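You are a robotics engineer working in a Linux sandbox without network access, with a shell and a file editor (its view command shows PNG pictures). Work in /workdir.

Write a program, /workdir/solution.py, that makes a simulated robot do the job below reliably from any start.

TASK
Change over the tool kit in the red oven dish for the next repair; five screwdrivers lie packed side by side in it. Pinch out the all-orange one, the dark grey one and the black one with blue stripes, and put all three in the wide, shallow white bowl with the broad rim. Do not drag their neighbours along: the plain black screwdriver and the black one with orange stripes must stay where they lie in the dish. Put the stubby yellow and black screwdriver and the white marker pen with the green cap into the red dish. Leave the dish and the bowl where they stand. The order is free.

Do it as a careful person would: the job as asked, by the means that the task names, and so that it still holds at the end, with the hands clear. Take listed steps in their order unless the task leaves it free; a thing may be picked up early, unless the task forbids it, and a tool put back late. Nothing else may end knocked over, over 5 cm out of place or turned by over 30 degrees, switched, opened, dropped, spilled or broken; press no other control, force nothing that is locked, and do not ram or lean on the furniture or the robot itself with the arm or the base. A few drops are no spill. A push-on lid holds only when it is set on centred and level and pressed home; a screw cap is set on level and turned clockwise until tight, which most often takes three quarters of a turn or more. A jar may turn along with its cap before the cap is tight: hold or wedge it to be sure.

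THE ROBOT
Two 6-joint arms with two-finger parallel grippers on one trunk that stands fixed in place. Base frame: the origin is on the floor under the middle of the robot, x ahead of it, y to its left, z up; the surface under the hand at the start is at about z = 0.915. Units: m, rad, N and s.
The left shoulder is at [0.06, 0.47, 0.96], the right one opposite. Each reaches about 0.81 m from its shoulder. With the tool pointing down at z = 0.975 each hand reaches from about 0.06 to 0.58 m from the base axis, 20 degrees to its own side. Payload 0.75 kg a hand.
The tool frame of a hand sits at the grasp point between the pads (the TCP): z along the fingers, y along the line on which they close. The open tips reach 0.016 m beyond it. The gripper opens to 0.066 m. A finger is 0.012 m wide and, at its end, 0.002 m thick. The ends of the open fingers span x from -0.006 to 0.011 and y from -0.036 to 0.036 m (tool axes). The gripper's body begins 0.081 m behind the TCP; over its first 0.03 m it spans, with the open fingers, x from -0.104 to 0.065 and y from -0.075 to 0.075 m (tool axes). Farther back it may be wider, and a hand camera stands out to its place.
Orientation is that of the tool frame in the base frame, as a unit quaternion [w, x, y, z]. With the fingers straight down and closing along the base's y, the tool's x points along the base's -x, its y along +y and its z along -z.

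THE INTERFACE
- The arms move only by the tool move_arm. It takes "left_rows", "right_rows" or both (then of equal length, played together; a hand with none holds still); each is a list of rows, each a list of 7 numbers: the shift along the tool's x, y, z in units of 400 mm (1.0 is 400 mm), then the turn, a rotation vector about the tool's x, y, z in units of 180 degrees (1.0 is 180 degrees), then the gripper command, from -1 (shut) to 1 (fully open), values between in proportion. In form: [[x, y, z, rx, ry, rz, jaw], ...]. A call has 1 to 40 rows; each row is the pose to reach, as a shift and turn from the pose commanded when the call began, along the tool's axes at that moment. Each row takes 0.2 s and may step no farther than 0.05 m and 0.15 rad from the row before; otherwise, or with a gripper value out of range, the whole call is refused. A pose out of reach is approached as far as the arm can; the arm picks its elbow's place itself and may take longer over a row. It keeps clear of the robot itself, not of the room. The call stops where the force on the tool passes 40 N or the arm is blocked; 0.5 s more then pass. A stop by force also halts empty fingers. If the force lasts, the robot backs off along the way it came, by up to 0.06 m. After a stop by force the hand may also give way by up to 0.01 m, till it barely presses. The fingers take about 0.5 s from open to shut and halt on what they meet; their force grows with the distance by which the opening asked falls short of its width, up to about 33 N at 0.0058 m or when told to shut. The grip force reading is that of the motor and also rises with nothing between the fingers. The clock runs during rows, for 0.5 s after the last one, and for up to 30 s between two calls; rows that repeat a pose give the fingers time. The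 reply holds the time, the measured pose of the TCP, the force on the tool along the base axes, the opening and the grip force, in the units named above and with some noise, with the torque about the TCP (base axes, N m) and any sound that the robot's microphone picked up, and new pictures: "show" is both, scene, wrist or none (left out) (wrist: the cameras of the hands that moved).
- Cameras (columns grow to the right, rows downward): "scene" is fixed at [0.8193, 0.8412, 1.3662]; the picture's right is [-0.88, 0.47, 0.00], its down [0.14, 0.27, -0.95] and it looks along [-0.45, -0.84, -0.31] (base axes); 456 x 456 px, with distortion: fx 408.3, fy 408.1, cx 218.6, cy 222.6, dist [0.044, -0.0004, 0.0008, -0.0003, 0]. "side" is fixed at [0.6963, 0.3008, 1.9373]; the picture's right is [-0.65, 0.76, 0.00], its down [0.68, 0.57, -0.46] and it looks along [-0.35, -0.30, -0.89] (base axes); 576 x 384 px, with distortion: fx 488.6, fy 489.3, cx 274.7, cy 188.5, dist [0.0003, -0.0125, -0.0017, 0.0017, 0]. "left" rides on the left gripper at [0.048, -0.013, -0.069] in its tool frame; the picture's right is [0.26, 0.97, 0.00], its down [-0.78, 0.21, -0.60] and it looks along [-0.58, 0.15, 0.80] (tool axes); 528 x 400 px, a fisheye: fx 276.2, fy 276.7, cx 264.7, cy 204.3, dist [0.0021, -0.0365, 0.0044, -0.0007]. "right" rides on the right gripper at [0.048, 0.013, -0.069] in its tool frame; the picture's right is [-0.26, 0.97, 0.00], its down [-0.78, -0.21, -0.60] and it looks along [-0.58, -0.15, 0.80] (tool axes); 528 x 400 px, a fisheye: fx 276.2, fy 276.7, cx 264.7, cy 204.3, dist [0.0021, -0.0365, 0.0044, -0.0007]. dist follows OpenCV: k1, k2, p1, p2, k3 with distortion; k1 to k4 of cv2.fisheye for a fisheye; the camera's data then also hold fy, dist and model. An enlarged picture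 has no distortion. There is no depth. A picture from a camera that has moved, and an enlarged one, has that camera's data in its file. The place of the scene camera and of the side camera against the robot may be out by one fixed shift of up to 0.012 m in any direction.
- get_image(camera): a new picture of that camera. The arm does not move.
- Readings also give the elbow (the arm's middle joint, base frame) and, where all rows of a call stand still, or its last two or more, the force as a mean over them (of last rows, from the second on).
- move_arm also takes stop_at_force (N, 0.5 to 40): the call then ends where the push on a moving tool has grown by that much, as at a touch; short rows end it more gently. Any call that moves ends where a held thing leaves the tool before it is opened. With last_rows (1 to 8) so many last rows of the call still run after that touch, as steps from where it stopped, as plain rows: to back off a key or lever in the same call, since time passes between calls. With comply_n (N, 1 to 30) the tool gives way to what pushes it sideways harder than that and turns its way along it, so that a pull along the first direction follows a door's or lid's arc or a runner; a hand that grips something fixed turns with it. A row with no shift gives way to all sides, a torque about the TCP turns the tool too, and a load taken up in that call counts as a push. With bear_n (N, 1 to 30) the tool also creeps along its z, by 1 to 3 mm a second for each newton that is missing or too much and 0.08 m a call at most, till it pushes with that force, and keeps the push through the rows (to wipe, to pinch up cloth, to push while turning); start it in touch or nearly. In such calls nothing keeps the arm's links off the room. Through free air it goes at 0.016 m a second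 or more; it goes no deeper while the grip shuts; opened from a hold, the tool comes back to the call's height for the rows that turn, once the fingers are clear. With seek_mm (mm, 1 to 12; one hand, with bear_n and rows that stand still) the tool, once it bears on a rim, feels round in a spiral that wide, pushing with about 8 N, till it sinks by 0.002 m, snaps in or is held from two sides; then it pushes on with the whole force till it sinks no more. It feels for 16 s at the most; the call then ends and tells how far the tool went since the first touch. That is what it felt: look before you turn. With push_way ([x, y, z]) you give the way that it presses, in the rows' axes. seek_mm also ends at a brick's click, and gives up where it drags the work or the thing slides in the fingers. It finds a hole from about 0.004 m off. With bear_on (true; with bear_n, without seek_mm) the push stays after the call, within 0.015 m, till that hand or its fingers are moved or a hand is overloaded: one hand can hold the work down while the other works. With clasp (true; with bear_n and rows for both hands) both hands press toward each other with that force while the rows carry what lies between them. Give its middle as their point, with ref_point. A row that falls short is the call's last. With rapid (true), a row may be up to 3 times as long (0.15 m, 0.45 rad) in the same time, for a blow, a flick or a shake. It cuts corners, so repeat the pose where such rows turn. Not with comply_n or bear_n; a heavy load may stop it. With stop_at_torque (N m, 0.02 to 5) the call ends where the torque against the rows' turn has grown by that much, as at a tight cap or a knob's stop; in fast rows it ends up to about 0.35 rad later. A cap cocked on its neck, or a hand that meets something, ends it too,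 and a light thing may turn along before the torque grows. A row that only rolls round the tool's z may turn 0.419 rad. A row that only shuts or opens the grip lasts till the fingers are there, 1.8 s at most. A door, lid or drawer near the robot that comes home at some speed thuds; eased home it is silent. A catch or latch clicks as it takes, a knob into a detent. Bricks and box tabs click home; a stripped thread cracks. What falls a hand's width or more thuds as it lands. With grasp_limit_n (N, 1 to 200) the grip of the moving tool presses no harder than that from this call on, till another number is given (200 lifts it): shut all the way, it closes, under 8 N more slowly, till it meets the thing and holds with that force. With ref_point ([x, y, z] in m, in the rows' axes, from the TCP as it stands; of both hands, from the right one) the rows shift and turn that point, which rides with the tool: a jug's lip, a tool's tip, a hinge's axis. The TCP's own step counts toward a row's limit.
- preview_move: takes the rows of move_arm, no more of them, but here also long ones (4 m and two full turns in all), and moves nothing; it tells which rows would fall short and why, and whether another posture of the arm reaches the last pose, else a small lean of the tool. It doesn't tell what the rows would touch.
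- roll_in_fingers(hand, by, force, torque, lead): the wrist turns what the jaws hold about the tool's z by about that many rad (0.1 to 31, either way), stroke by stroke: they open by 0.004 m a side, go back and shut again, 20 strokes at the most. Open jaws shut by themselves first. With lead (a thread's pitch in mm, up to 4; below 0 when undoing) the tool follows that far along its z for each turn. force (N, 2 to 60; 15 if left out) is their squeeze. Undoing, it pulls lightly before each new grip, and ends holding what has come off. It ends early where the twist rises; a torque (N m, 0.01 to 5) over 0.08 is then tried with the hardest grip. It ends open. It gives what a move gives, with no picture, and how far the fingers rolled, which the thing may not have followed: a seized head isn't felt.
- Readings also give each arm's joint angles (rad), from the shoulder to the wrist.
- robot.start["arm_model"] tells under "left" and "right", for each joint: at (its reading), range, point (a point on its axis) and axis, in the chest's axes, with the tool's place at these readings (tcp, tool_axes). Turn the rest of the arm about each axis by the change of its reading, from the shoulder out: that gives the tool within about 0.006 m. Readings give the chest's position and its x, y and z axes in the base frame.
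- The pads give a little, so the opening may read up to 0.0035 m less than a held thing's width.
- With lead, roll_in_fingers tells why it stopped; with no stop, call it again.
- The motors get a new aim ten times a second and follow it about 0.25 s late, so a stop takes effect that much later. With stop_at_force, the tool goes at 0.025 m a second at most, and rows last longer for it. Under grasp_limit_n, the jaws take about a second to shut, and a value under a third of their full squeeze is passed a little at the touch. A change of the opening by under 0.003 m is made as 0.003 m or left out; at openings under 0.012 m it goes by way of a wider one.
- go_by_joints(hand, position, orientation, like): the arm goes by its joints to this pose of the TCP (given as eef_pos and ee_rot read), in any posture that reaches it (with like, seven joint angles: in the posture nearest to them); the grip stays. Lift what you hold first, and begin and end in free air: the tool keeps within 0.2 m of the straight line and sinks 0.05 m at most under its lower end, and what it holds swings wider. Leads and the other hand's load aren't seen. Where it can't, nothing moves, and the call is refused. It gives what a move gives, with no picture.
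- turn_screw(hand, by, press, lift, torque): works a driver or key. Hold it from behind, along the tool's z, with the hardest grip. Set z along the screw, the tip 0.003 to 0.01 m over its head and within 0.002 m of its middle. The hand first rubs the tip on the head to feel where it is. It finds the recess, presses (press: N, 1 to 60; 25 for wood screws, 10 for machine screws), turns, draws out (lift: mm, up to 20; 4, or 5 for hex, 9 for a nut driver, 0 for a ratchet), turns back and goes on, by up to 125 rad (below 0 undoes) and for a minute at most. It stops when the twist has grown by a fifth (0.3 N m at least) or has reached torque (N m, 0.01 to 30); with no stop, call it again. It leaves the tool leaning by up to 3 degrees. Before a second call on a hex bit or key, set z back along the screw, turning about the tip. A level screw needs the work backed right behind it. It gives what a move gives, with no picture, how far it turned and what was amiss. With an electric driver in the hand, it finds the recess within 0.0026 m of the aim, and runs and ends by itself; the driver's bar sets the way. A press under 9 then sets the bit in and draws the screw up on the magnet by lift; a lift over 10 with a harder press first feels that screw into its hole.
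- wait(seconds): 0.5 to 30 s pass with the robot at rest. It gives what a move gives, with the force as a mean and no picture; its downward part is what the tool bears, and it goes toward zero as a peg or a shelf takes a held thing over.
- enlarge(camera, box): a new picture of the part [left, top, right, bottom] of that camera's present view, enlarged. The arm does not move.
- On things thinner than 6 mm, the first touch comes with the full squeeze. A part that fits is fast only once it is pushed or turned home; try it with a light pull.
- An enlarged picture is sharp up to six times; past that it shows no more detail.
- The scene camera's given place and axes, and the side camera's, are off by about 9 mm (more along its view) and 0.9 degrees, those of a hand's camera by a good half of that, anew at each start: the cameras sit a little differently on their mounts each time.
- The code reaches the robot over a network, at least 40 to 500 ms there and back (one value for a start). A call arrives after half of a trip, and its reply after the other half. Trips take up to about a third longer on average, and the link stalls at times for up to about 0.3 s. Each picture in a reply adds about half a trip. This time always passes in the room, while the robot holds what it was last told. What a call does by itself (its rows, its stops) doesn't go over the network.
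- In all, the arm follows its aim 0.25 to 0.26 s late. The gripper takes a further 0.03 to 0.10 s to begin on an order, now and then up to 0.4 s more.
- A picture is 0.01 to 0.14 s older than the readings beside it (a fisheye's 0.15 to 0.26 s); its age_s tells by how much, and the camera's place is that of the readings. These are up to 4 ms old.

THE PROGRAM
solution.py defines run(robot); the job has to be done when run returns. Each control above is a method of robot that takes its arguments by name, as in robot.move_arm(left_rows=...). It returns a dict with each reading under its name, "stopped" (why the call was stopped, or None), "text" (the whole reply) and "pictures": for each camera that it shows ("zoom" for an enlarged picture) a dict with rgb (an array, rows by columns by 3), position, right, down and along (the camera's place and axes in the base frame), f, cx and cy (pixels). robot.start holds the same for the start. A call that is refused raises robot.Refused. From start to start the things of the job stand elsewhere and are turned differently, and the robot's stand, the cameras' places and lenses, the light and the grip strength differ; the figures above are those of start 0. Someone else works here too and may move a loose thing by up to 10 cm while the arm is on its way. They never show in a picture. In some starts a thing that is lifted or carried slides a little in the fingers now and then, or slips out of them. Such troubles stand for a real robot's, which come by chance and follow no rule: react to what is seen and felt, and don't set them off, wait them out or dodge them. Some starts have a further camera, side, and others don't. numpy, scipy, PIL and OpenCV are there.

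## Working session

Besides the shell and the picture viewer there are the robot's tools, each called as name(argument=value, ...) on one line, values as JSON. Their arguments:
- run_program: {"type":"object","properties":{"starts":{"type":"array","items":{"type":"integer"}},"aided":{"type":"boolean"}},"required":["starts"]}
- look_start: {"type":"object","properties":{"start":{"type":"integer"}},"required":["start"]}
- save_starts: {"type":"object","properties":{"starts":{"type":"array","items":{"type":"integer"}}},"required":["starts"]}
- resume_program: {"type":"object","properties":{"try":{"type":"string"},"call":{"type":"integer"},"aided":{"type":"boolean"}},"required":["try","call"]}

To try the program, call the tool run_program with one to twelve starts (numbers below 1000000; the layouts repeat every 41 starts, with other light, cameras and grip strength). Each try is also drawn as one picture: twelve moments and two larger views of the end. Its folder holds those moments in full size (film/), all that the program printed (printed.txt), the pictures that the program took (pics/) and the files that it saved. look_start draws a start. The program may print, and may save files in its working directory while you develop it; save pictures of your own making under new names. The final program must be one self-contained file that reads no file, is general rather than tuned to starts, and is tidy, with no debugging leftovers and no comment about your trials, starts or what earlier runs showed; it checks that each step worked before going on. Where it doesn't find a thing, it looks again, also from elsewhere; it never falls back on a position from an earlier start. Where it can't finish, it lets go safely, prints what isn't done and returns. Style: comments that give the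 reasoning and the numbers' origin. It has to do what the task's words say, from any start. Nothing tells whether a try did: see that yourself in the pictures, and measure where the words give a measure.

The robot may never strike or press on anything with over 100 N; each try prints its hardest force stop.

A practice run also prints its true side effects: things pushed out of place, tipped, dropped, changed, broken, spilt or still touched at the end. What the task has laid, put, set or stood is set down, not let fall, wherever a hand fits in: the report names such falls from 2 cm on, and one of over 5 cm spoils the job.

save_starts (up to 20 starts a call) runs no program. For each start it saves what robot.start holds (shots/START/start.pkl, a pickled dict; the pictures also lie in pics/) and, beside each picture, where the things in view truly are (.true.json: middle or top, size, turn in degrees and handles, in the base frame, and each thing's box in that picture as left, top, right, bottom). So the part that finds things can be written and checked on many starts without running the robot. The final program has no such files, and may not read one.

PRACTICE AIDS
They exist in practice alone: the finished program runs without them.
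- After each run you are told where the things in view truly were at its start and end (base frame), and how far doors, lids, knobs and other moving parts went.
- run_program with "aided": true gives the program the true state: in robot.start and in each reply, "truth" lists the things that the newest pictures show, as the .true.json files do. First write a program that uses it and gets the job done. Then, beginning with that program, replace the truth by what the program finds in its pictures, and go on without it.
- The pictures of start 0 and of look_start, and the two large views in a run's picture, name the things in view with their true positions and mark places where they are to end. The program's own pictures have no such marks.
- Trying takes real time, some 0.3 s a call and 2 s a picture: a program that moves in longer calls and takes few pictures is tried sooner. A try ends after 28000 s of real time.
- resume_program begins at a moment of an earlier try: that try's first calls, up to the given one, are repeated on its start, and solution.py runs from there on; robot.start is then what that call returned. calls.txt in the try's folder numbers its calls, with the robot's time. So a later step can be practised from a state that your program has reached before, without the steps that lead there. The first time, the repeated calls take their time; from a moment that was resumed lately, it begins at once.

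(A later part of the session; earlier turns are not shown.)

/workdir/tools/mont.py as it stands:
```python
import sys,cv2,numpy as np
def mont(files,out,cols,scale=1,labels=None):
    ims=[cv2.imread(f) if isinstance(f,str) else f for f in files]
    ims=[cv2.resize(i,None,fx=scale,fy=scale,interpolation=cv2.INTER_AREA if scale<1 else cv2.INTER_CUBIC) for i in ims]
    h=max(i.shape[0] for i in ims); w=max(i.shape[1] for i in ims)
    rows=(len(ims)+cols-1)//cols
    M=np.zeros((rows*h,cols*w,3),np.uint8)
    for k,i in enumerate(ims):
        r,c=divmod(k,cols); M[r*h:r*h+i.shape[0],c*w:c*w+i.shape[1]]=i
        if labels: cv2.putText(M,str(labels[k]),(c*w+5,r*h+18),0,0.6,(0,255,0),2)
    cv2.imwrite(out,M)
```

```bash
cd /workdir && cat src/f_find.py
```

```text
# ----------------------------------------------------------------------------------------------
# Finding things
# ----------------------------------------------------------------------------------------------

def fill_hull(mask, pixels):
    cv2.fillConvexPoly(mask, cv2.convexHull(np.rint(pixels).astype(np.int32)), 1)


class View:
    """A hand camera's picture as layers to search in.  What the hand hides is NaN."""

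    def __init__(self, in_tool, opening):
        self.in_tool = in_tool      # the camera in the tool's axes
        self.camera = None          # and in the base frame, once the hand's true pose is known
        rgb = in_tool.picture["rgb"].astype(np.float32)
        row, column = np.indices(rgb.shape[:2])
        # The image circle ends one focal length from the centre; the rail fills the lowest sixth.
        hidden = np.hypot(column - in_tool.centre[0], row - in_tool.centre[1]) > 1.02 * in_tool.focal[0]
        hand = (row > len(rgb) * 5 / 6).astype(np.uint8)
        for part in (FINGER, np.r_[FINGER[4:], KNUCKLE, [[0.022, 0.04, -0.06]]]):
            for corners in np.split(fingers(part, opening), 2):
                fill_hull(hand, in_tool.project(corners))
        hidden |= cv2.dilate(hand, np.ones((7, 7))) > 0
        hue, saturation, value = cv2.split(cv2.cvtColor(rgb, cv2.COLOR_RGB2HSV))
        light = np.percentile(value[~hidden], 85)       # as bright as the cream top
        value /= light

        def tint(low, high, least):
            return (ramp(hue, low - 4, low) * ramp(hue, high + 4, high)
                    * ramp(saturation, least - 0.12, least) * ramp(value, 0.15, 0.3))

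        # The limits hold 96% of each thing's pixels over the range of light and colour cast.
        red, green, blue = cv2.split(rgb)
        self.layers = {
            "orange": tint(10, 26, 0.56), "yellow": tint(36, 58, 0.58),
            "green": ramp((green - np.maximum(red, blue)) / light, 0.015, 0.06),
            "blue": tint(175, 220, 0.28) * ramp(value, 0.28, 0.4),
            "dark": ramp(value, 0.66, 0.48) * ramp(saturation * value, 0.3, 0.2),
            "dim": ramp(value, 0.8, 0.55),
            "pale": ramp(value, 0.35, 0.5) * ramp(saturation, 0.5, 0.4),
            "value": value, "log": np.log(rgb + 15), "ink": -np.log(rgb.min(2) + 15),
            # The rim's red against the cream glaze; the second part keeps orange out.
            "unred": green - red + 0.7 * np.maximum(green - blue, 0),
            "white": blue, "whiteness": blue / (np.maximum(red, green) + 1)}
        self.veil = np.where(hidden, np.nan, 0).astype(np.float32)

    def seen_from(self, read, error):
        """The camera in the base frame, for a hand's reading and its error."""
        return self.in_tool.moved(turn(error[:3]) @ read[1], read[0] + error[3:], np.zeros(3))

    def hidden_by(self, kind, lie, spare):
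        """The pixels that a thing covers, if it were thicker all round by spare."""
        mask = np.zeros(self.veil.shape, np.uint8)
        axes = thing_axes(heading_of(lie.axis), np.arcsin(lie.axis[2]), 0)
        for ends in zip(kind.stations, kind.stations[1:]):
            station, angle = grid(np.linspace(*ends, 3), np.arange(12) * np.pi / 6)
            ring = (kind.radius(station) + spare)[:, None] * direction(angle)[:, :2]
            points = lie.butt + np.c_[station, ring] @ axes.T
            if (unit(points - self.camera.position) @ self.camera.axes[:, 2]).min() > 0.1:
                fill_hull(mask, self.camera.project(points))
        return mask > 0

    def without(self, mask):
        """The same view with more of it hidden."""
        view = copy(self)
        view.veil = np.where(mask, np.nan, self.veil)
        return view

    def beside(self, dish, inside):
        """Only what is seen through the dish's opening, or only what is seen past the dish."""
        if inside:
            opening = self.covered(dish_rim(dish)).astype(np.uint8)
            return self.without(cv2.erode(opening, np.ones((7, 7))) == 0)
        along, across = grid([-1, 1], [-1, 1])
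        handles = (np.r_[dish[:2], DISH_RIM] + np.outer(along, (DISH_HALF[0] + 0.025) * direction(dish[2]))
                   + np.outer(across, 0.06 * direction(dish[2] + np.pi / 2)))
        return self.without(self.covered(np.r_[dish_rim(dish), handles]))

    def covered(self, points):
        """The pixels that the hull of these points covers."""
        hull = ConvexHull(points[:, :2]).vertices
        ring = interp1d(np.arange(len(hull) + 1), points[np.r_[hull, hull[0]]], axis=0)
        pixels = self.camera.project(ring(np.arange(0, len(hull), 0.2)))
        return cv2.fillPoly(np.zeros(self.veil.shape, np.uint8), [np.rint(pixels).astype(np.int32)], 1) > 0

    def shows_well(self, points):
        """Whether the top is seen finely enough there: by 2.6 mm a pixel, even where foreshortened."""
        offset = self.camera.position - points
        return (offset ** 2).sum(-1) / self.camera.focal[0] < 0.0026 * offset[..., 2]

    def layer(self, name):
        return (self.layers[name].T + self.veil.T).T

    def read(self, name, points):
        pixels = self.camera.project(points)
        return (sample(self.layers[name], pixels).T + sample(self.veil, pixels).T).T

    def plan(self, layer, height, cell, half):
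        """The picture laid flat at some height round the camera: the cells' places, and the layer."""
        line = np.arange(-half, half, cell)
        points = np.stack(np.meshgrid(*(line + c for c in self.camera.position[:2]), height,
                                      indexing="ij"), -1)[:, :, 0]
        return points[..., :2], self.read(layer, points)


def best_fit(image, kernel):
    """The cell round which the image is most like the kernel, and how much so."""
    match = cv2.filter2D(np.nan_to_num(image), -1, kernel.astype(np.float32),
                         borderType=cv2.BORDER_CONSTANT)
    return np.unravel_index(match.argmax(), match.shape), match.max()


def kernel_places(cell, half):
    line = np.arange(-round(half / cell), round(half / cell) + 1) * cell
    return np.stack(np.meshgrid(line, line, indexing="ij"), -1)


def spot_dish(view):
    """Rough place of the dish: a red ring of its size, round something pale.  None if not seen."""
    xy, unred = view.plan("unred", DISH_RIM, 0.003, 0.55)
    # The hand's unknown lean stretches the flat picture by some per cent, so the red is spread.
    red = cv2.dilate(np.nan_to_num(ramp(unred, -25, -50)), np.ones((9, 9)))
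    pale = view.plan("pale", DISH_RIM, 0.003, 0.55)[1]
    image = red - 0.5 * np.nan_to_num(pale) * (1 - red)
    found = []
    for heading in np.radians(np.arange(-180, 0, 10)):
        out = outside_rim(np.array([0, 0, heading]), kernel_places(0.003, 0.2))
        ring, inside = np.abs(out - 0.003) < 0.004, np.abs(out + 0.03) < 0.008
        cell, match = best_fit(image, ring / ring.sum() - inside / inside.sum())
        found.append((match, *xy[cell], heading))
    return np.array(max(found)[1:]) if max(found)[0] > 0.55 else None


def spot_bowl(view, dish):
    """Rough place of the bowl: a broad ring that is whiter than the top round it."""
    xy, whiteness = view.plan("whiteness", BOWL_RIM, 0.003, 0.55)
    pale = view.plan("pale", BOWL_RIM, 0.003, 0.55)[1] > 0.5
    clear = pale & (outside_rim(dish, xy) > 0.005)
    if clear.sum() < 1000:
        return None
    # The glaze is bluer than the top by 0.08 to 0.15 of the red.
    white = np.clip((whiteness - np.percentile(whiteness[clear], 35)) / 0.04 - 1, -1, 1)
    image = np.where(clear, white, np.where(np.isnan(whiteness), 0, -0.5)).astype(np.float32)
    radius = np.linalg.norm(kernel_places(0.003, 0.14), axis=-1) - BOWL_RADIUS
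    rim, around = np.abs(radius + 0.018) < 0.012, np.abs(radius - 0.016) < 0.01
    cell, match = best_fit(image, rim / rim.sum() - 0.6 * around / around.sum())
    return xy[cell] if match > 0.6 else None


class Pattern:
    """Where a kind of thing shows its outline and its colours, as probes round its axis."""
    WEIGHTS = np.array([0.5, 0.2, 0.08, 0.22])      # outline, paint, mark, rest

    def __init__(self, kind):
        self.kind = kind

        def sides(first, last, count):
            return [(s, kind.radius(s), 0, a) for s in np.linspace(first, last, count) for a in (0, 180)]

        def end(station, radius, rounding, angles):
            inward = -rounding * np.sign(np.sin(np.radians(angles[0])))
            return [(station + inward, radius - rounding, rounding, a) for a in angles]

        def area(first, last, count, shares):
            station, share = grid(np.linspace(first, last, count), shares)
            return np.c_[station, share * kind.radius(station), np.zeros((len(share), 2))]

        # A probe: the station and radius of a ring round the axis, a further step outward from
        # it, and the direction of both in the picture (0 across the thing, 90 toward its tip).
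        thick = max(kind.radii)
        if kind is PEN:
            self.edges = (sides(0.094, 0.128, 6) + sides(0.004, 0.004, 1)
                          + end(0.135, thick, 0.002, (45, 70, 90, 110, 135))
                          + end(0, 0.0075, 0.002, (225, 250, 270, 290, 315)))
            self.paint = area(0.096, 0.128, 6, [-0.6, 0, 0.6])
            self.mark = area(-0.002, 0.006, 3, [-0.6, 0, 0.6])
            self.rest = area(0.018, 0.076, 10, [-0.7, 0.7])
        else:
            handle = kind.stations[5]
            self.edges = (sides(0.2 * handle, 0.55 * handle, 3) + sides(0.66 * handle, 0.9 * handle, 4)
                          + end(-0.001, thick, 0.6 * thick, (205, 230, 255, 285, 310, 335))
                          + end(handle, 0.85 * thick, 0.6 * thick, (20, 35, 50, 130, 145, 160)))
            self.paint = area(0.08 * handle, 0.94 * handle, 9, [-0.7, 0, 0.7])
            self.mark = area(0.15 * handle, 0.45 * handle, 3, np.linspace(-0.9, 0.9, 11))
            self.rest = area(handle + 0.012, kind.length - 0.004, 8, [-1.8, -0.6, 0, 0.6, 1.8])
        self.edges = np.array(self.edges, float)
        self.middle = self.paint[:, 0].mean()

    def evidence(self, view, butt, axis, slack=0.0):
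        """For each pose: how well the outline, the paint, the mark and the rest fit (-1 to 1), and
        what share of each is in sight.  The outline may be off by slack."""
        kind, axis = self.kind, axis[:, None]

        def place(probes):
            station, radius, step, angle = probes.T[..., None]
            centre = butt[:, None] + station * axis
            sight = unit(centre - view.camera.position)
            across = unit(np.cross(axis, sight))
            way = np.cos(np.radians(angle)) * across + np.sin(np.radians(angle)) * np.cross(sight, across)
            return centre + radius * unit(way - (way * axis).sum(-1, keepdims=True) * axis) + step * way, way

        # An edge is smeared over up to 5 px, and 2.5 px are 0.009 of the distance.
        points, outward = place(self.edges)
        blur = slack + 0.0005 + 0.008 * np.linalg.norm(points - view.camera.position, axis=-1, keepdims=True)
        # Paint is darker than the ground in some colour, by a factor of 2 (0.7 in ink) or more.
        contrast = view.read("ink", points - blur * outward) - view.read("ink", points + blur * outward)
        outline = np.clip(contrast / 0.55, -0.3, 1.3) - 0.3

        points = place(self.paint)[0]
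        paint = view.read(kind.paint, points)
        if kind.mark:
            ribbed = self.paint[:, 0] < self.mark[:, 0].max() + 0.015
            paint = np.maximum(paint, ribbed * view.read(kind.mark, points))

        # Ribs cover a fifth to a half of their stretch, and no handle has another one's ribs.
        points = place(self.mark)[0]
        mark = view.read(kind.mark, points) - 0.06 if kind.mark else 0.06
        for other in {"orange", "blue"} - {kind.mark}:
            mark = mark - view.read(other, points) * (kind.paint == "dark")

        points = place(self.rest)[0]
        if kind is PEN:
            rest = 2 * view.read("pale", points) - 1
        else:
            # A shaft differs, in some colour, from the pale ground on both its sides.
            line = view.read("log", points).reshape(len(butt), -1, 5, 3)
            left, middle, right = line[:, :, :1], line[:, :, 1:4], line[:, :, 4:]
            apart = np.minimum(np.abs(middle - left).max(3), np.abs(middle - right).max(3)).mean(2)
            pale = view.read("pale", points).reshape(len(butt), -1, 5)[:, :, ::4].min(2)
            rest = 1.6 * pale * ramp(apart, 0.02, 0.17) - 0.6

        parts = outline, 2 * paint - 1, mark, rest
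        seen = np.array([np.isfinite(part).mean(1) for part in parts])
        fit = np.array([np.nan_to_num(part).mean(1) for part in parts]) / np.maximum(seen, 0.01)
        fit[2] = np.clip(fit[2] / 0.06, -1, 1)
        return fit, seen

    def score(self, view, butt, axis, slack=0.0):
        fit, seen = self.evidence(view, butt, axis, slack)
        return self.WEIGHTS @ (fit * seen)

    def judge(self, view, alone, lie, strict):
        """The pose's score, or 0 if the view does not bear it out; alone hides the other things.

        A thing that is expected there need only look about right.  Elsewhere each part must be in
        sight and fit, or a print on the towel or a test lead's probe might pass for it.
        """
        fit, seen = (part[:, 0] for part in self.evidence(alone, lie.butt[None], lie.axis[None]))
        score = self.WEIGHTS @ (fit * seen)
        good = fit[1] > 0.4 and score > max(0.15, 0.25 * self.WEIGHTS @ seen)
        if strict:
            # The stubby and the pen lie free, with their whole outline to show; the others are packed.
            least = (0.5, 0.7, 0.3, -0.2) if self.kind in TO_DISH else (-1, 0.7, 0.3, 0.2)
            in_sight = self.evidence(view, lie.butt[None], lie.axis[None])[1].min() > 0.7
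            good = good and in_sight and (fit > least).all() and seen.min() > 0.4
        return score if good else 0

    def shade(self, view, lie):
        """How light the handle is, against the top."""
        station, across = grid(np.linspace(0.15, 0.85, 15) * self.kind.stations[5], np.linspace(-0.5, 0.5, 7))
        aside = unit(np.cross(lie.axis, lie.at(self.middle) - view.camera.position))
        return np.nanmean(view.read("value", lie.at(station) + np.outer(across * self.kind.radius(station), aside)))

    def refine(self, view, lie, sure):
        """The best pose within about 1 cm of this one, whose height is good to about sure (m)."""
        point, heading, slope = lie.at(self.middle), heading_of(lie.axis), np.arcsin(lie.axis[2])
        # Sliding along the line of sight changes only the size, so it is the third way to move.
        # The last two turn the thing; they are given as the shift at 5 cm from the middle.
        sight = unit(point - view.camera.position)
        ways = np.array([direction(heading), direction(heading + np.pi / 2), sight])
        wide = np.stack(grid(0.003 * np.arange(-3, 4), 0.002 * np.arange(-5, 6), 0,
                             0.002 * np.arange(-4, 5), 0), 1)
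        near = np.stack(grid(*[[0, -1, 1]] * 5), 1)
        best = np.zeros(5)
        for moves in (wide, 0.0015 * near, 0.001 * near, 0.001 * near, 0.0005 * near):
            x = best + moves
            axis = direction(heading + x[:, 3] / 0.05, slope + x[:, 4] / 0.05)
            butt = point + x[:, :3] @ ways - self.middle * axis
            i = (self.score(view, butt, axis) - 150 * (x[:, [0, 1, 3]] ** 2).sum(1)
                 - 0.02 * ((x[:, 2] * sight[2]) ** 2 + (2 * x[:, 4]) ** 2) / sure ** 2).argmax()
            best = x[i]
        return Lie(butt[i], axis[i])

    def in_fingers(self, view, pose, hold):
        """The hold as the view shows it, and its score: between pads a thing can only slide and pivot."""
        near = np.stack(grid(*[[0, -1, 1]] * 3), 1)
        best = np.zeros(3)      # the slide along it and across it, and the pivot as a shift at 5 cm
        for moves in (np.stack(grid(0.004 * np.arange(-8, 9), 0, 0.003 * np.arange(-32, 33)), 1),
                      0.002 * near, 0.0015 * near, 0.001 * near, 0.001 * near):
            x = best + moves
            pivot = turn(np.outer(x[:, 2] / 0.05, [0, 1, 0]))
            axes = pivot @ hold.axes
            butt = PADS + pivot @ (hold.butt - PADS) + x[:, :1] * axes[:, :, 0] + x[:, 1:2] * axes[:, :, 2]
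            fit, seen = self.evidence(view, pose[0] + butt @ pose[1].T, axes[:, :, 0] @ pose[1].T)
            # Much of a held thing is out of the picture, so what counts is how the rest fits.
            score = self.WEIGHTS @ (fit * seen) / (self.WEIGHTS @ seen + 0.25)
            # A pivot changes little but the size in the picture: it takes more to be believed.
            i = (score + 0.1 * np.exp(-(x[:, 0] / 0.015) ** 2) - 0.02 * (x[:, 1] / 0.002) ** 2
                 + 0.3 * np.exp(-(x[:, 2] / 0.009) ** 2)).argmax()
            best = x[i]
        return Hold(axes[i], butt[i], hold.width), score[i]

    def resting(self, view, support, point, heading):
        """Butts and axes of the thing at rest on the support, with its middle seen at each point."""
        kind, sight = self.kind, point - view.camera.position
        lead = self.middle - kind.balance
        for _ in range(2):
            middle = point - lead * direction(heading)
            slope, level = settle(*floor_under(support, kind, middle, heading, 14, [-40, 0, 40]))
            point = point + sight * ((level + lead * np.sin(slope) - point[:, 2]) / sight[:, 2])[:, None]
        axis = direction(heading, slope)
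        return point - self.middle * axis, axis

    def reseat(self, view, support, lie):
        """The best pose near this one that is all but at rest on the support."""
        butt, axis = self.resting(view, support, lie.at([self.middle]), heading_of(lie.axis[None]))
        return self.refine(view, Lie(butt[0], axis[0]), 0.0015)

    def search(self, view, support, is_free):
        """The poses in this view that look most like the thing, with its middle where is_free."""
        kind, height = self.kind, TOP + 0.022
        xy, paint = view.plan(kind.paint, height, 0.004, 0.4)
        seeds = cv2.blur(np.nan_to_num(paint), (3, 3)) > 0.5
        if kind.mark and kind is not PEN:
            mark = np.nan_to_num(view.plan(kind.mark, height, 0.004, 0.4)[1])
            seeds &= cv2.dilate(mark, np.ones((13, 13))) > 0.5
        # A thing has pale ground near it; the floor and the robot's own base have not.
        seeds &= cv2.blur(np.nan_to_num(view.plan("pale", height, 0.004, 0.4)[1]), (41, 41)) > 0.15
        seeds &= view.shows_well(np.dstack([xy, np.full(seeds.shape, height)])) & is_free(xy)
        xy = xy[::2, ::2][seeds[::2, ::2]]
        if not len(xy):
            return []
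        i, heading = grid(np.arange(len(xy)), np.radians(np.arange(0, 360, 10)))
        butt, axis = self.resting(view, support, np.c_[xy[i], np.full(len(i), height)], heading)
        score, middle = self.score(view, butt, axis, 0.003), butt + self.middle * axis
        found = []
        while len(found) < 8 and score.max() > 0.15:
            best = score.argmax()
            lie = self.refine(view, Lie(butt[best], axis[best]), 0.003)
            found.append(self.reseat(view, support, lie))
            for tried in (Lie(butt[best], axis[best]), found[-1]):
                apart = np.linalg.norm(np.cross(middle - tried.at(self.middle), tried.axis), axis=1)
                near = np.linalg.norm(middle - tried.at(self.middle), axis=1) < 0.025
                score[near & (apart < 0.012) & (axis @ tried.axis > 0.96)] = -1
        return [lie for lie in found if is_free(lie.at(self.middle))]
```

```bash
cd /workdir && cat src/g_scene.py src/h_job.py
```

```text
# ----------------------------------------------------------------------------------------------
# What is where
# ----------------------------------------------------------------------------------------------

@dataclass(frozen=True)
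class Vessel:
    """The dish or the bowl, as the filter sees it."""
    name: str
    part: range         # its numbers in the filter's state
    rim: callable
    layer: str          # the layer that falls across the rim's edge,
    contrast: float     # by at least this much,
    share: float        # along at least this share of what is in sight


DISH = Vessel("red dish", range(12, 15), dish_rim, "unred", 15, 0.5)
BOWL = Vessel("white bowl", range(15, 17), bowl_rim, "white", 8, 0.35)
PATTERNS = {kind: Pattern(kind) for kind in (BLUE, STRIPED, ORANGE, GREY, BLACK, STUBBY, PEN)}
GOALS = {**dict.fromkeys(TO_BOWL, BOWL), **dict.fromkeys(TO_DISH + TO_STAY, DISH)}
TWINS = {GREY, BLACK}
# The top, as far as the arms reach over it.
CELLS = np.stack(grid(np.arange(0.24, 0.86, 0.03), np.arange(-0.6, 0.61, 0.03), TOP + 0.015), 1)


class Scene:
    """Where everything is, and how far off each hand's reading is.

    The rims are large and of known size and height, so a sight of one fixes the camera against it
    to a millimetre or two.  One Kalman filter holds both hands' errors, the dish and the bowl.
    """

    def __init__(self, robot):
        self.arms = [Arm(robot, side) for side in ("left", "right")]
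        # The description gives the hands' errors as some millimetres and 2 to 6 degrees.
        self.state = np.zeros(17)
        self.covariance = np.diag(np.r_[np.tile(np.repeat([0.06, 0.007], 3), 2), np.ones(5)] ** 2)
        self.postures = {arm: arm.joints(*arm.read) for arm in self.arms}
        self.lies = {}                          # how each thing lay when it was last seen
        self.lost = {DISH, BOWL, *PATTERNS}     # not seen yet, or missed where it was
        self.seen = {}                          # the scores of the things in the newest view
        self.swept = {}                         # the cells of the top where each was sought in vain
        self.told_apart = False
        self.taken = []                         # things that a hand has had, in that order
        for arm in self.arms:
            arm.find_mount(robot.start["pictures"][arm.side])
        for arm in self.arms:
            self.seek(self.study(arm, robot.start["pictures"][arm.side]), self.lost & set(TO_DISH))

    @property
    def dish(self):
        return self.state[DISH.part]

    @property
    def bowl(self):
        return self.state[BOWL.part]

    def hand_part(self, arm):
        return 6 * self.arms.index(arm) + np.arange(6)

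    def is_oriented(self, arm):
        """Whether this hand's lean has been measured yet."""
        return self.covariance.diagonal()[self.hand_part(arm)[:2]].max() < 0.045 ** 2

    def place_of(self, thing):
        """Where a thing or a vessel was last seen; None if never."""
        if thing in self.lies:
            return self.lies[thing].at(PATTERNS[thing].middle if thing is not PEN else thing.balance)
        if thing in (DISH, BOWL) and self.state[thing.part].any():
            return np.r_[self.state[thing.part][:2], TOP + 0.015]
        return None

    def vessel_at(self, point):
        if outside_rim(self.dish, point) < 0:
            return DISH
        return BOWL if np.linalg.norm(point[:2] - self.bowl) < BOWL_RADIUS - 0.02 else None

    def is_home(self, kind):
        """Whether the thing has been seen at its goal, with both its handle and its middle in it."""
        return kind in set(self.lies) - self.lost and all(
            self.vessel_at(point) is GOALS[kind]
            for point in (self.place_of(kind), self.lies[kind].at(kind.length / 2)))

    def in_dish(self, kind):
        """The thing's place and heading in the dish's axes."""
        return np.r_[in_dish_axes(self.dish, self.place_of(kind)),
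                     heading_of(self.lies[kind].axis) - self.dish[2]]

    def relief(self, centre, without):
        things = {kind: lie for kind, lie in self.lies.items() if kind is not without}
        return Relief(centre, partial(surface, self.dish, self.bowl, things))

    def support(self, kind):
        """The surface that a thing can rest on.  Only what has been carried can lie on others."""
        later = self.taken[self.taken.index(kind):] if kind in self.taken else self.lies
        things = {other: lie for other, lie in self.lies.items()
                  if other not in later and other not in self.lost}
        return partial(surface, self.dish, self.bowl, things)

    def touch(self, point):
        """The hand has been at work here, and may have nudged the vessel by some millimetres."""
        vessel = self.vessel_at(point)
        if vessel:
            part = vessel.part[:2]
            self.covariance[part, part] += 0.002 ** 2

    def look(self, arm):
        """Take a picture with the hand at rest, and bring all that it shows up to date."""
        arm.send(arm.aim[0][None], arm.aim[1][None], show="wrist")
        return self.study(arm, arm.reply["pictures"][arm.side])

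    def study(self, arm, picture):
        whole = view = View(arm.camera(picture), arm.opening)
        if arm.load:
            whole.camera = whole.seen_from(arm.read, arm.error)
            view = whole.without(whole.hidden_by(arm.load, arm.hold.lie(*arm.pose), 0.004))
        # The error drifts with the posture: by up to 1 degree and 3.5 mm over a long move.
        posture, part = arm.joints(*arm.read), self.hand_part(arm)
        way = min(1, np.abs(posture - self.postures[arm]).sum())
        self.covariance[part, part] += np.repeat([0.003 + 0.016 * way, 0.0005 + 0.003 * way], 3) ** 2
        self.postures[arm] = posture
        for vessel in (DISH, BOWL):
            if self.place_of(DISH) is not None or vessel is DISH:
                self.find_rim(arm, view, vessel)
        whole.camera = view.camera = view.seen_from(arm.read, arm.error)
        self.seen = {}
        for kind in PATTERNS:
            if kind in self.lies:
                self.track(view, kind)
        return whole

    def in_sight(self, arm, view, vessel, state):
        """The share of the rim that the view would show."""
        view.camera = view.seen_from(arm.read, state[self.hand_part(arm)])
        rim = vessel.rim(state[vessel.part])
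        near = np.linalg.norm(rim - view.camera.position, axis=1) < 0.6
        return (np.isfinite(view.read("value", rim)) & near).mean()

    def fit_rim(self, arm, view, vessel, start, anew):
        """The filter after one rim's measurement, and the share of the rim that lies on edges.

        Anew, what was known of that vessel's place is forgotten.  The share is 0 for a bad fit.
        """
        prior, covariance = self.state.copy(), self.covariance.copy()
        if anew:
            prior[vessel.part] = start[vessel.part]
            covariance[vessel.part] = covariance[:, vessel.part] = 0
            covariance[vessel.part, vessel.part] = 0.2 ** 2
        part = self.hand_part(arm)
        outline = (lambda x: ring_trace(view.seen_from(arm.read, x[part]), vessel.rim(x[vessel.part])),
                   view.layer(vessel.layer), vessel.contrast)
        state, after, share = fit_outline(*outline, start, prior, covariance, (22, 14, 9, 5, 3, 3))
        # Over six degrees of freedom a squared distance of 50 is far beyond chance.
        surprise = (state - prior) @ np.linalg.solve(covariance, state - prior)
        least = max(vessel.share * self.in_sight(arm, view, vessel, state), 0.35 if anew else 0.1)
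        return (share if share > least and surprise < 50 else 0), state, after

    def find_rim(self, arm, view, vessel):
        known = self.place_of(vessel) is not None
        sight = self.in_sight(arm, view, vessel, self.state) if known else 0
        best = self.fit_rim(arm, view, vessel, self.state, False) if sight > 0.12 else (0,)
        if vessel in self.lost or (sight > 0.5 and best[0] < 0.7 * sight):
            view.camera = view.seen_from(arm.read, arm.error)
            spot = spot_dish(view) if vessel is DISH else spot_bowl(view, self.dish)
            if spot is not None:
                start = self.state.copy()
                start[vessel.part] = spot
                if vessel is DISH:      # the dish looks the same after half a turn
                    start[14] = self.dish[2] + wrap(2 * (spot[2] - self.dish[2])) / 2
                # Either the hand is farther off than was thought, or the vessel has been moved.
                for anew in (False, True) if known else (True,):
                    fit = self.fit_rim(arm, view, vessel, start, anew)
                    if fit[0] > 1.2 * best[0]:
                        best = fit
        if best[0]:
            self.lost.discard(vessel)
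            self.adopt(*best[1:])
        elif sight > 0.6:
            self.lost.add(vessel)

    def adopt(self, state, covariance):
        """Take the filter's new state.  Things were measured against the rims, and go with them."""
        spin = turn((state[14] - self.dish[2]) * UP)
        for kind, lie in self.lies.items():
            part = (BOWL if self.vessel_at(self.place_of(kind)) is BOWL else DISH).part[:2]
            butt = np.r_[state[part], 0] + spin @ (lie.butt - np.r_[self.state[part], 0])
            self.lies[kind] = Lie(butt, spin @ lie.axis)
        self.state, self.covariance = state, covariance
        for arm in self.arms:
            arm.error = state[self.hand_part(arm)]

    def is_free(self, kind, points):
        """Whether this thing's handle can be at these points: not where another's is."""
        free = np.ones(points.shape[:-1], bool)
        for other, lie in self.lies.items():
            if other is not kind and (other not in self.lost or {kind, other} == TWINS):
                offset = points[..., :2] - lie.at(PATTERNS[other].middle)[:2]
                along = np.clip(offset @ lie.axis[:2], -0.02, 0.02)
                free &= np.linalg.norm(offset - np.multiply.outer(along, lie.axis[:2]), axis=-1) > 0.013
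        return free

    def without_others(self, view, kind):
        """With the other things hidden, so that this one cannot claim a neighbour's handle or shaft."""
        for other, lie in self.lies.items():
            if other is not kind and other not in self.lost:
                view = view.without(view.hidden_by(other, lie, 0))
        return view

    def track(self, view, kind):
        """Measure a thing again where it lay, if the view shows that place well."""
        pattern, lie = PATTERNS[kind], self.lies[kind]
        if not view.shows_well(lie.at(pattern.middle)):
            return
        view = view.beside(self.dish, self.vessel_at(self.place_of(kind)) is DISH)
        alone = self.without_others(view, kind)
        if pattern.evidence(alone, lie.butt[None], lie.axis[None])[1][:2].min() > 0.45:
            lie = pattern.reseat(alone, self.support(kind), lie)
            self.lost.add(kind)
            self.offer(kind, lie, pattern.judge(view, alone, lie, False) * self.is_free(kind, lie.at(pattern.middle)))

    def offer(self, kind, lie, score):
        """Of the poses that one view allows, the best counts."""
        if score > self.seen.get(kind, 0):
            self.lies[kind], self.seen[kind] = lie, score
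            self.lost.discard(kind)
            self.swept.pop(kind, None)

    def seek(self, view, kinds):
        """Search the whole of the newest view for these things."""
        if self.place_of(DISH) is None:
            return
        around = CELLS[:, None] + 0.05 * direction(np.arange(8) * np.pi / 4)
        swept = (np.isfinite(view.beside(self.dish, False).read("value", around))
                 & view.shows_well(around)).all(1) | (outside_rim(self.dish, CELLS) < 0)
        for kind in (kind for kind in PATTERNS if kind in kinds):
            pattern = PATTERNS[kind]
            self.swept[kind] = self.swept.get(kind, False) | swept
            # Until a thing has been seen, the task says which side of the dish's wall it is on.
            for inside in (True, False) if kind in self.lies else (kind not in TO_DISH,):
                zone = view.beside(self.dish, inside)
                alone = self.without_others(zone, kind)
                for lie in pattern.search(alone, self.support(kind), partial(self.is_free, kind)):
                    vessel = self.vessel_at(lie.at(pattern.middle))
                    if (vessel is DISH) == inside:
                        # Where they were put, things lie across one another and each shows less.
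                        expected = kind in self.taken and vessel is GOALS[kind]
                        self.offer(kind, lie, pattern.judge(zone, alone, lie, not expected))
        self.tell_apart(view)

    def tell_apart(self, view):
        """The grey and the plain black screwdriver differ in shade alone, by 28% or more."""
        if TWINS <= set(self.seen) and all(self.vessel_at(self.place_of(k)) is DISH for k in TWINS):
            ratio = PATTERNS[GREY].shade(view, self.lies[GREY]) / PATTERNS[BLACK].shade(view, self.lies[BLACK])
            if ratio < 1 / 1.14:
                self.lies[GREY], self.lies[BLACK] = self.lies[BLACK], self.lies[GREY]
            self.told_apart |= abs(np.log(ratio)) > np.log(1.14)
        if not self.told_apart:
            for kind in TWINS:
                self.lies.pop(kind, None)
                self.seen.pop(kind, None)
                self.lost.add(kind)


# ----------------------------------------------------------------------------------------------
# The job
# ----------------------------------------------------------------------------------------------

CLEAR = DISH_RIM + 0.065        # the empty hand travels above this, well over all that is in play
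ROUNDS = 3                      # of going through the list and then looking the work over
TRIES = 5                       # for each thing in each round


def backed_off(move, height, place=None):
    """Back along the fingers from a grasp or release up to this height, with a place in view."""
    place = move.position if place is None else (move.position + 2 * place) / 3
    way = max(0.105, (height - place[2]) / -move.axes[2, 2])
    return place - move.axes @ [-0.014, 0, way], move.axes


class Job:
    def __init__(self, robot):
        self.scene = Scene(robot)
        self.arms = self.scene.arms
        self.grasp = None       # the newest one
        self.shy = set()        # things that the hand could not see as it came for them

    @contextmanager
    def attempt(self):
        """A setback ends the step within; what the hands hold is then brought up to date."""
        try:
            yield
        except Setback as setback:
            note("SETBACK", setback)
            for arm in self.arms:
                arm.errand = None
                if arm.is_bereft():
                    self.unload(arm)

    def holder(self):
        return next((arm for arm in self.arms if arm.load), None)

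    # Getting about

    def safe_height(self, arm):
        """A held thing may pivot in the fingers; even hanging down it must clear the dish's rim."""
        if not arm.load:
            return CLEAR
        ends = arm.hold.butt + np.outer([0, arm.load.length], arm.hold.axes[:, 0])
        return max(CLEAR, DISH_RIM + 0.01 + np.linalg.norm(ends, axis=1).max())

    def rise(self, arm):
        """Up to the height for travel, gently at first.  Only there do empty fingers open wide."""
        position, axes = arm.pose
        height = self.safe_height(arm) - position[2]
        if height > 0.05:
            arm.move(*arm.above(position, axes, 0.035), step=0.012)
        if height > 0.012:
            arm.move(*arm.above(position, axes, height))
        if not arm.load:
            arm.jaw = FULL_OPENING

    def travel(self, arm, position, axes, within=0.04):
        """Through free air to this pose or one near it, with the other arm out of the way."""
        for other in self.arms:
            if other is not arm:
                self.park(other)
        self.rise(arm)
        position = np.r_[position[:2], max(position[2], self.safe_height(arm))]
        arm.move(*arm.eased(position, axes, 0.6, 0.08), 0.03 if arm.load else 0.045, within)

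    def park(self, arm):
        """High on its own side, as the left hand is at the start."""
        position = np.array([0.28, 0.9 * arm.shoulder[1], TOP + 0.245])
        if np.linalg.norm(arm.pose[0] - position) > 0.08:
            self.rise(arm)
            arm.move(*arm.eased(position, DOWNWARD, 0.3, 0), 0.045, 0.05)

    # Looking

    def view(self, place, distance, arm=None, kinds=()):
        """Look at a place, with the nearer arm if none is given; seek these things and the lost."""
        scene = self.scene
        arm = arm or min(self.arms, key=lambda arm: np.linalg.norm(place - arm.shoulder)
                         + 0.3 * np.linalg.norm(place - arm.pose[0]))
        self.travel(arm, *arm.viewpoint(place, distance))
        view = scene.look(arm)
        scene.seek(view, scene.lost.union(kinds))

    def places_to_look(self, thing):
        """Places and distances: round where it should be, then wherever no view has reached yet."""
        scene = self.scene
        last, dish = scene.place_of(thing), scene.place_of(DISH)
        if last is None and thing in TO_BOWL + TO_STAY:
            last = dish
        if last is not None:
            yield from ((last, 0.22), (last, 0.28))
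            yield from ((last + 0.05 * way, 0.19) for way in direction(np.radians([180, 60, 300])))
        centre = next(place for place in (last, dish, CELLS.mean(0)) if place is not None)
        worth = np.exp(-np.linalg.norm(CELLS - centre, axis=1) / 0.2)
        # A view from 27 cm takes in some 15 cm round its place, so these overlap.
        places = list(np.stack(grid([0.38, 0.58, 0.76], np.linspace(-0.48, 0.48, 5), TOP + 0.015), 1))
        while places:
            unseen = worth * (1.02 - scene.swept.get(thing, False))
            gains = [unseen[np.linalg.norm(CELLS - place, axis=1) < 0.15].sum() for place in places]
            yield places.pop(np.argmax(gains)), 0.27

    def find(self, *wanted, arm=None):
        """Look from one place after another till none of these is lost."""
        for thing in wanted:
            places = self.places_to_look(thing)
            while thing in self.scene.lost:
                place = next(places, None)
                if place is None:
                    raise Missing(f"the {thing.name} was not found")
                self.view(*place, arm)

    # Moving one thing

    def spots(self, kind, source):
        """The relief round the thing's goal, and the ways to set it down there."""
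        scene = self.scene
        relief = scene.relief(scene.place_of(GOALS[kind]), kind)
        if GOALS[kind] is DISH:
            return relief, dish_spots(relief, kind, scene.dish, source)
        first = not any(scene.is_home(other) for other in TO_BOWL)
        return relief, bowl_spots(relief, kind, scene.bowl, 0 if first else 0.03)

    def pick(self, kind):
        """Pinch the thing and lift it clear."""
        scene = self.scene
        source = scene.place_of(kind)
        arm, grasp = best_transfer(self.arms, scene.relief(source, kind), kind, scene.lies[kind],
                                   *self.spots(kind, source))
        if arm is None:
            scene.lost.add(kind)
            raise Setback(f"the {kind.name} is out of reach")
        note("== plan", SHORT[kind], arm.side, grasp.cost, grasp.hold.axes[:, 0].round(2), grasp.hold.butt.round(3), grasp.axes[:, 2].round(2), arm.joints(*arm.as_read(grasp.position, grasp.axes))[[2, 4]].round(2))
        if not scene.is_oriented(arm):
            self.view((scene.place_of(DISH) + source) / 2, 0.27, arm)
        arm.errand = grasp
        self.travel(arm, *backed_off(grasp, CLEAR, source), 0.012)
        scene.seek(scene.look(arm), {kind})
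        if kind not in scene.seen and kind not in self.shy:
            self.shy.add(kind)
            scene.lost.add(kind)
        grasp = self.aim_again(arm, kind, grasp)

        # A last look from 35 mm, where the hand's error is all but that of the grasp itself.
        arm.move(*arm.above(grasp.position, grasp.axes, 0.075), 0.02)
        arm.move(*arm.above(grasp.position, grasp.axes, 0.035), 0.015, 0.004)
        scene.look(arm)
        grasp = self.aim_again(arm, kind, grasp)
        over = arm.above(grasp.position, grasp.axes, 0.03)
        if np.linalg.norm((arm.pose[0] - over[0])[:2]) > 0.004:
            arm.move(*over, 0.01, 0.003)
        scene.lost.add(kind)        # whatever happens now, it has to be seen again
        scene.taken = [other for other in scene.taken if other is not kind] + [kind]
        scene.touch(source)
        arm.move(grasp.position, grasp.axes, 0.01, 0.003)
        note("at grasp", ((arm.pose[0] - grasp.position) * 1e3).round(1))

        # The pads give by up to 3.5 mm, and the pinch may be a little off the planned place.
        arm.set_jaw(0)
        note("shut", arm.opening, grasp.hold.width, arm.reply[arm.side + "_grip_force"])
        if not 0.7 * grasp.hold.width - 0.0025 < arm.opening < grasp.hold.width + 0.005:
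            arm.set_jaw(max(grasp.opening, arm.opening + 0.006))
            arm.fail(f"the fingers missed the {kind.name}")
        arm.load, arm.hold, arm.errand, self.grasp = kind, grasp.hold, None, grasp
        scene.lost.discard(kind)
        del scene.lies[kind]
        self.rise(arm)

    def aim_again(self, arm, kind, grasp):
        """The same grasp on the thing as it has just been seen, with the fingers set for it."""
        scene = self.scene
        if kind in scene.lost:
            raise Setback(f"the {kind.name} is not seen where it was")
        lie = scene.lies[kind]
        again = best_grasp(arm, scene.relief(lie.at(kind.balance), kind), grasp.hold, lie)
        note("again", kind in scene.seen, again.cost, ((again.position - grasp.position) * 1e3).round(1))
        if (np.linalg.norm(again.position - grasp.position) > 0.025 or again.cost > grasp.cost + 40
                or np.linalg.norm(rotvec(again.axes @ grasp.axes.T)) > 0.6):
            raise Setback(f"the {kind.name} has moved")
        arm.errand, arm.jaw = again, again.opening
        return again

    def plan_release(self, arm, planned=None):
        kind = arm.load
        self.find(GOALS[kind], arm=arm)
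        relief, spots = self.spots(kind, self.grasp.position)
        arm.errand = release = best_release(arm, relief, arm.hold, spots, planned)
        note("release", release.cost, release.position, release.axes[:, 2].round(2) if release.hold else '', arm.joints(*arm.as_read(release.position, release.axes))[[2, 4]].round(2) if release.hold else '')
        if not np.isfinite(release.cost):
            raise Setback(f"the {GOALS[kind].name} is out of reach")
        return release

    def place(self, arm):
        """Set the held thing down at its goal, and see where it has come to rest."""
        kind, release = arm.load, self.plan_release(arm)
        for _ in range(3):
            self.travel(arm, *backed_off(release, self.safe_height(arm)), 0.015)
            # The goal may have been moved meanwhile, and the thing may have slid in the fingers.
            view, before = self.scene.look(arm), arm.hold
            arm.hold, score = PATTERNS[kind].in_fingers(view, arm.pose, arm.hold)
            note("inhand", score, np.degrees(rotvec(arm.hold.axes @ before.axes.T)[1]), ((arm.hold.butt - before.butt) * 1e3).round(1))
            planned, release = release, self.plan_release(arm, release)
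            if (np.linalg.norm(rotvec(release.axes @ planned.axes.T)) < 0.3
                    and np.linalg.norm(release.position - planned.position) < 0.04):
                break
        self.set_down(arm, release)
        self.view(self.scene.place_of(GOALS[kind]), 0.19, arm, {kind})

    def set_down(self, arm, release):
        arm.move(*arm.above(release.position, release.axes, 0.075), 0.02)
        arm.move(*arm.above(release.position, release.axes, 0.03), 0.015, 0.006)
        arm.move(release.position, release.axes, 0.008, 0.008)
        note("at release", ((arm.pose[0] - release.position) * 1e3).round(1))
        self.let_go(arm, release.opening)

    def let_go(self, arm, opening):
        self.unload(arm)
        arm.set_jaw(opening)
        self.rise(arm)

    def unload(self, arm):
        """The thing leaves the hand here, and is lost till it is seen again."""
        kind, arm.load, arm.errand = arm.load, None, None
        lie = arm.hold.lie(*arm.pose)
        if arm.pose[0][2] > DISH_RIM + 0.03:
            lie = Lie(np.r_[lie.butt[:2], TOP + 0.02], direction(heading_of(lie.axis)))
        self.scene.lies[kind] = lie
        self.scene.lost.add(kind)
        self.scene.touch(self.scene.place_of(kind))

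    def put_back(self, arm):
        """What cannot be delivered goes back to where it lay, or else straight down till it rests."""
        with self.attempt():
            self.travel(arm, *backed_off(self.grasp, self.safe_height(arm)))
            self.set_down(arm, self.grasp)
        if arm.load:
            with self.attempt():
                arm.move(np.r_[arm.pose[0][:2], self.grasp.position[2]], arm.pose[1], 0.008)
        if arm.load:
            with self.attempt():
                self.let_go(arm, self.grasp.opening)

    def transfer(self, kind):
        """Take one thing to its goal, trying anew from wherever a setback leaves it."""
        for _ in range(TRIES):
            with self.attempt():
                if not self.holder():
                    try:
                        self.find(DISH, BOWL, kind)
                    except Missing:
                        return
                    if self.scene.is_home(kind):
                        return
                    self.pick(kind)
                self.place(self.holder())
        if self.holder():
            self.put_back(self.holder())

    # The whole

    def work(self):
        scene = self.scene
        # The whole row must be known before the fingers go into it.
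        for _ in range(2):
            with self.attempt():
                self.find(DISH, *TO_BOWL, *TO_STAY)
        staying = {kind: scene.in_dish(kind) for kind in TO_STAY if kind in scene.lies}
        for _ in range(ROUNDS):
            for kind in TO_BOWL + TO_DISH:
                self.transfer(kind)
            for vessel in (DISH, BOWL):
                if scene.place_of(vessel) is not None:
                    with self.attempt():
                        self.view(scene.place_of(vessel), 0.22)
            if all(scene.is_home(kind) for kind in TO_BOWL + TO_DISH):
                break
        for arm in self.arms:
            with self.attempt():
                self.park(arm)
        self.report(staying)

    def report(self, staying):
        scene = self.scene
        for kind in TO_BOWL + TO_DISH:
            if not scene.is_home(kind):
                print(f"Not done: the {kind.name} is not seen in the {GOALS[kind].name}.")
        for kind, before in staying.items():
            change = scene.in_dish(kind) - before
            if np.linalg.norm(change[:2]) > 0.05 or abs(wrap(change[2])) > np.radians(30):
                print(f"Amiss: the {kind.name} does not lie where it lay.")


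def run(robot):
    Job(robot).work()
```

```bash
cd /workdir && cat tools/devlog.py tools/watch.py tools/truth.py tools/rep.py tools/lib.py; ls tools runs | head -80
```

```text
import pickle as _pickle, traceback as _tb, time as _time
class _Logged:
    def __init__(s, robot):
        s._r = robot; s.start = robot.start; s.Refused = robot.Refused
        s.log = [('start', {}, robot.start)]
    def __getattr__(s, name):
        f = getattr(s._r, name)
        def call(**kw):
            r = f(**kw); s.log.append((name, kw, r))
            if r.get('stopped'): note('STOP', name, r['stopped'])
            return r
        return call
_notes = []
_LOG = [None]
def note(*a):
    np.set_printoptions(precision=4, suppress=True, linewidth=200)
    n = len(_LOG[0].log) - 1 if _LOG[0] else 0
    _notes.append('%3d ' % n + ' '.join(('%.4f' % x) if isinstance(x, (float, np.floating)) else str(x) for x in a))
_run = run
def run(robot):
    r = _LOG[0] = _Logged(robot); t0 = _time.process_time()
    try:
        _run(r)
    except Exception:
        note(_tb.format_exc()); print('CRASH', _tb.format_exc()[-400:])
    note('cpu', _time.process_time() - t0)
    open('notes.txt', 'w').write('\n'.join(_notes) + '\n')
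    _pickle.dump(r.log, open('log.pkl', 'wb'))


_study = Scene.study
_T = {}
def _report(S, arm, tag):
    ts = arm.reply.get('truth')
    s = f'{tag} {arm.side[0]} z={arm.read[0][2]:.3f} err={np.round(arm.error * 1e3).astype(int)} lost={[SHORT.get(k, k.name[:5]) for k in S.lost]}'
    if ts:
        _T.update({t['name']: t for t in ts}); d, b, _ = from_truth(_T.values()); Lt = from_truth(ts)[2]
        if d is not None and S.place_of(DISH) is not None:
            dd = S.dish.copy(); dd[2] = d[2] + wrap(2 * (dd[2] - d[2])) / 2
            def off(p, q): return np.round(1e3 * np.r_[in_dish_axes(dd, p) - in_dish_axes(d, q), (p - q)[2:]]).astype(int)
            if b is not None and S.place_of(BOWL) is not None: s += ' bowl%s' % off(S.bowl, b)
            for k, sc in S.seen.items():
                if k in Lt: s += ' %s %.2f%s' % (SHORT[k], sc, off(S.lies[k].at(k.length / 2), Lt[k].at(k.length / 2)))
            if arm.load in Lt: s += ' HELD%s' % off(arm.hold.lie(*arm.pose).at(arm.load.length / 2), Lt[arm.load].at(arm.load.length / 2)) + ' slope %.0f tilt %s' % (np.degrees(np.arcsin(arm.hold.lie(*arm.pose).axis[2])), [t.get('tilt') for t in ts if TRUE.get(t['name']) is arm.load][0])
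    else: s += ' ' + ' '.join('%s %.2f' % (SHORT[k], sc) for k, sc in S.seen.items())
    note(s)
def _wstudy(S, arm, picture):
    v = _study(S, arm, picture); S._arm = arm; _report(S, arm, 'look'); return v
Scene.study = _wstudy
_seek = Scene.seek
def _wseek(S, view, kinds):
    _seek(S, view, kinds)
    if kinds: _report(S, S._arm, 'seek')
Scene.seek = _wseek
TRUE={'black and blue cross-head screwdriver':BLUE,'black and orange flat screwdriver':STRIPED,'grey cross-head screwdriver':GREY,'orange flat screwdriver':ORANGE,'plain black flat screwdriver':BLACK,'stubby screwdriver':STUBBY,'marker pen':PEN}
SHORT={BLUE:'blue',STRIPED:'strip',GREY:'grey',ORANGE:'orange',BLACK:'black',STUBBY:'stubby',PEN:'pen'}
def from_truth(ts):
    dish=bowl=None; L={}
    for t in ts:
        if t['name']=='oven dish': dish=np.r_[t['centre'][:2],np.radians(t['yaw'])]
        if t['name']=='pasta bowl': bowl=np.array(t['centre'][:2])
        if t['name'] in TRUE:
            k=TRUE[t['name']]; a=direction(np.radians(t['yaw'])); L[k]=Lie(np.array(t['centre'])-a*k.length/2,a)
    return dish,bowl,L
# compact report on aided logs: moves of vessels/neighbours between looks, setbacks, misses
exec(open('/workdir/tools/lib.py').read())
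import re
for f in sorted(sum([glob.glob(f'runs/{p}*/log.pkl') for p in sys.argv[1:]],[])):
    d=os.path.dirname(f); L=pickle.load(open(f,'rb')); N=open(d+'/notes.txt').read().split('\n'); T={}; ev=[]
    for i,(m,kw,r) in enumerate(L):
        for t in r.get('truth') or []:
            n=t['name']; c=np.r_[t['centre'],t['yaw']] if 'yaw' in t and 'centre' in t else None
            lim={'oven dish':.002,'pasta bowl':.002,'plain black flat screwdriver':.012,'black and orange flat screwdriver':.012}.get(n)
            if lim and n in T and np.linalg.norm((c-T[n])[:3])>lim: ev.append((i,'%s%s'%(n.split()[-1][:4] if lim<.01 else SHORT[TRUE[n]],np.rint((c-T[n])*[1e3,1e3,1e3,1]).astype(int))))
            T[n]=c
    for l in N:
        if not l.strip() or not l.split()[0].isdigit(): continue
        i=int(l.split()[0]); v=[np.array(x.split(),float) for x in re.findall(r'\[([-\d. ]*)\]',l)]
        if 'SETBACK' in l or 'STOP' in l or 'Traceback' in l: ev.append((i,l[4:60].replace('SETBACK the ','!')))
        elif '== plan' in l: ev.append((i,'<'+l.split()[3]+' '+l.split()[4][0]+('%.0f'%float(l.split()[5]))+'>'))
        elif ' at ' in l and np.abs(v[0]).max()>4.5: ev.append((i,l.split()[2][0]+str(np.rint(v[0]).astype(int))))
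        elif 'inhand' in l and (abs(float(l.split()[3]))>8 or abs(v[0][0])>6): ev.append((i,'inhand %s %s'%(l.split()[3][:5],v[0])))
        elif 'HELD' in l and ' look ' in l and np.abs(v[-1]).max()>7: ev.append((i,'HELD%s'%v[-1].astype(int)))
    print(d[5:],len(L),'looks',sum(' look ' in l for l in N),re.sub(r'\[ +','[',re.sub(' +',' ',' '.join(e if e[0]=='<' else f'{i}:{e}' for i,e in sorted(ev,key=lambda e:e[0])))))
import sys,glob,pickle,time,os
sys.path.insert(0,'/workdir/tools')
exec(''.join(open(f).read() for f in sorted(glob.glob('/workdir/src/*.py'))))
exec(open('/workdir/tools/truth.py').read())
np.set_printoptions(precision=4,suppress=True,linewidth=200)
from mont import mont
class FakeRobot:
    def __init__(s,start): s.start=start
def load(run): return pickle.load(open(glob.glob(f'/workdir/runs/{run}*')[0]+'/log.pkl','rb'))
def note(*a): print(*a)
def draw(im,cam,kind,lie,col,z=1,off=(0,0)):
    s=np.unique(np.r_[kind.stations]); P=lie.at(s); n=unit(np.cross(lie.axis,P-cam.position))*kind.radius(s)[:,None]
    px=(cam.project(np.r_[P+n,(P-n)[::-1]])-off+.5)*z-.5
    cv2.polylines(im,[np.rint(px*8).astype(np.int32)],True,col,1,cv2.LINE_AA,3)
def crop(pic,cam,kind,lies,size=300):
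    c=cam.project(lies[0].at(np.array([-.02,kind.length/2,kind.length+.01]))); h=int(min(max(np.abs(c-c[1]).max(),40),200)); o=(c[1]-h).astype(int)
    im=cv2.warpAffine(pic['rgb'][...,::-1],np.array([[1,0,-o[0]],[0,1,-o[1]]],float),(2*h,2*h)); z=size/(2*h); im=cv2.resize(im,(size,size),interpolation=cv2.INTER_CUBIC)
    for l,col in zip(lies,((0,255,0),(255,0,255))): draw(im,cam,kind,l,col,z,o)
    return im
runs:
004_start0
005_start0
005_start1
005_start2
005_start3
006_start0
006_start3
007_start0
008_start0
009_start1
009_start2
009_start26
009_start3
009_start32
009_start4
009_start5
009_start7
010_start0
011_start108
011_start110
011_start112
011_start114
011_start116
011_start118
011_start119
011_start120
011_start122
011_start124
012_start11
012_start14
012_start18
012_start22
012_start23
012_start26
012_start30
012_start34
012_start37
012_start40
012_start83
012_start9
013_start0
013_start4
014_start0
014_start4
015_start108
015_start112
015_start26
015_start34
015_start37
015_start4
016_start108
016_start112
016_start26
016_start30
016_start37
016_start4
017_start47
017_start49
017_start51
017_start53
017_start54
017_start56
017_start57
017_start58

tools:
band.py
base.py
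bowlpics.py
build.sh
calls.py
cam.py
cap.py
devlog.py
e1.py
e2.py
e3.py
ev1.py
ev1v.py
```

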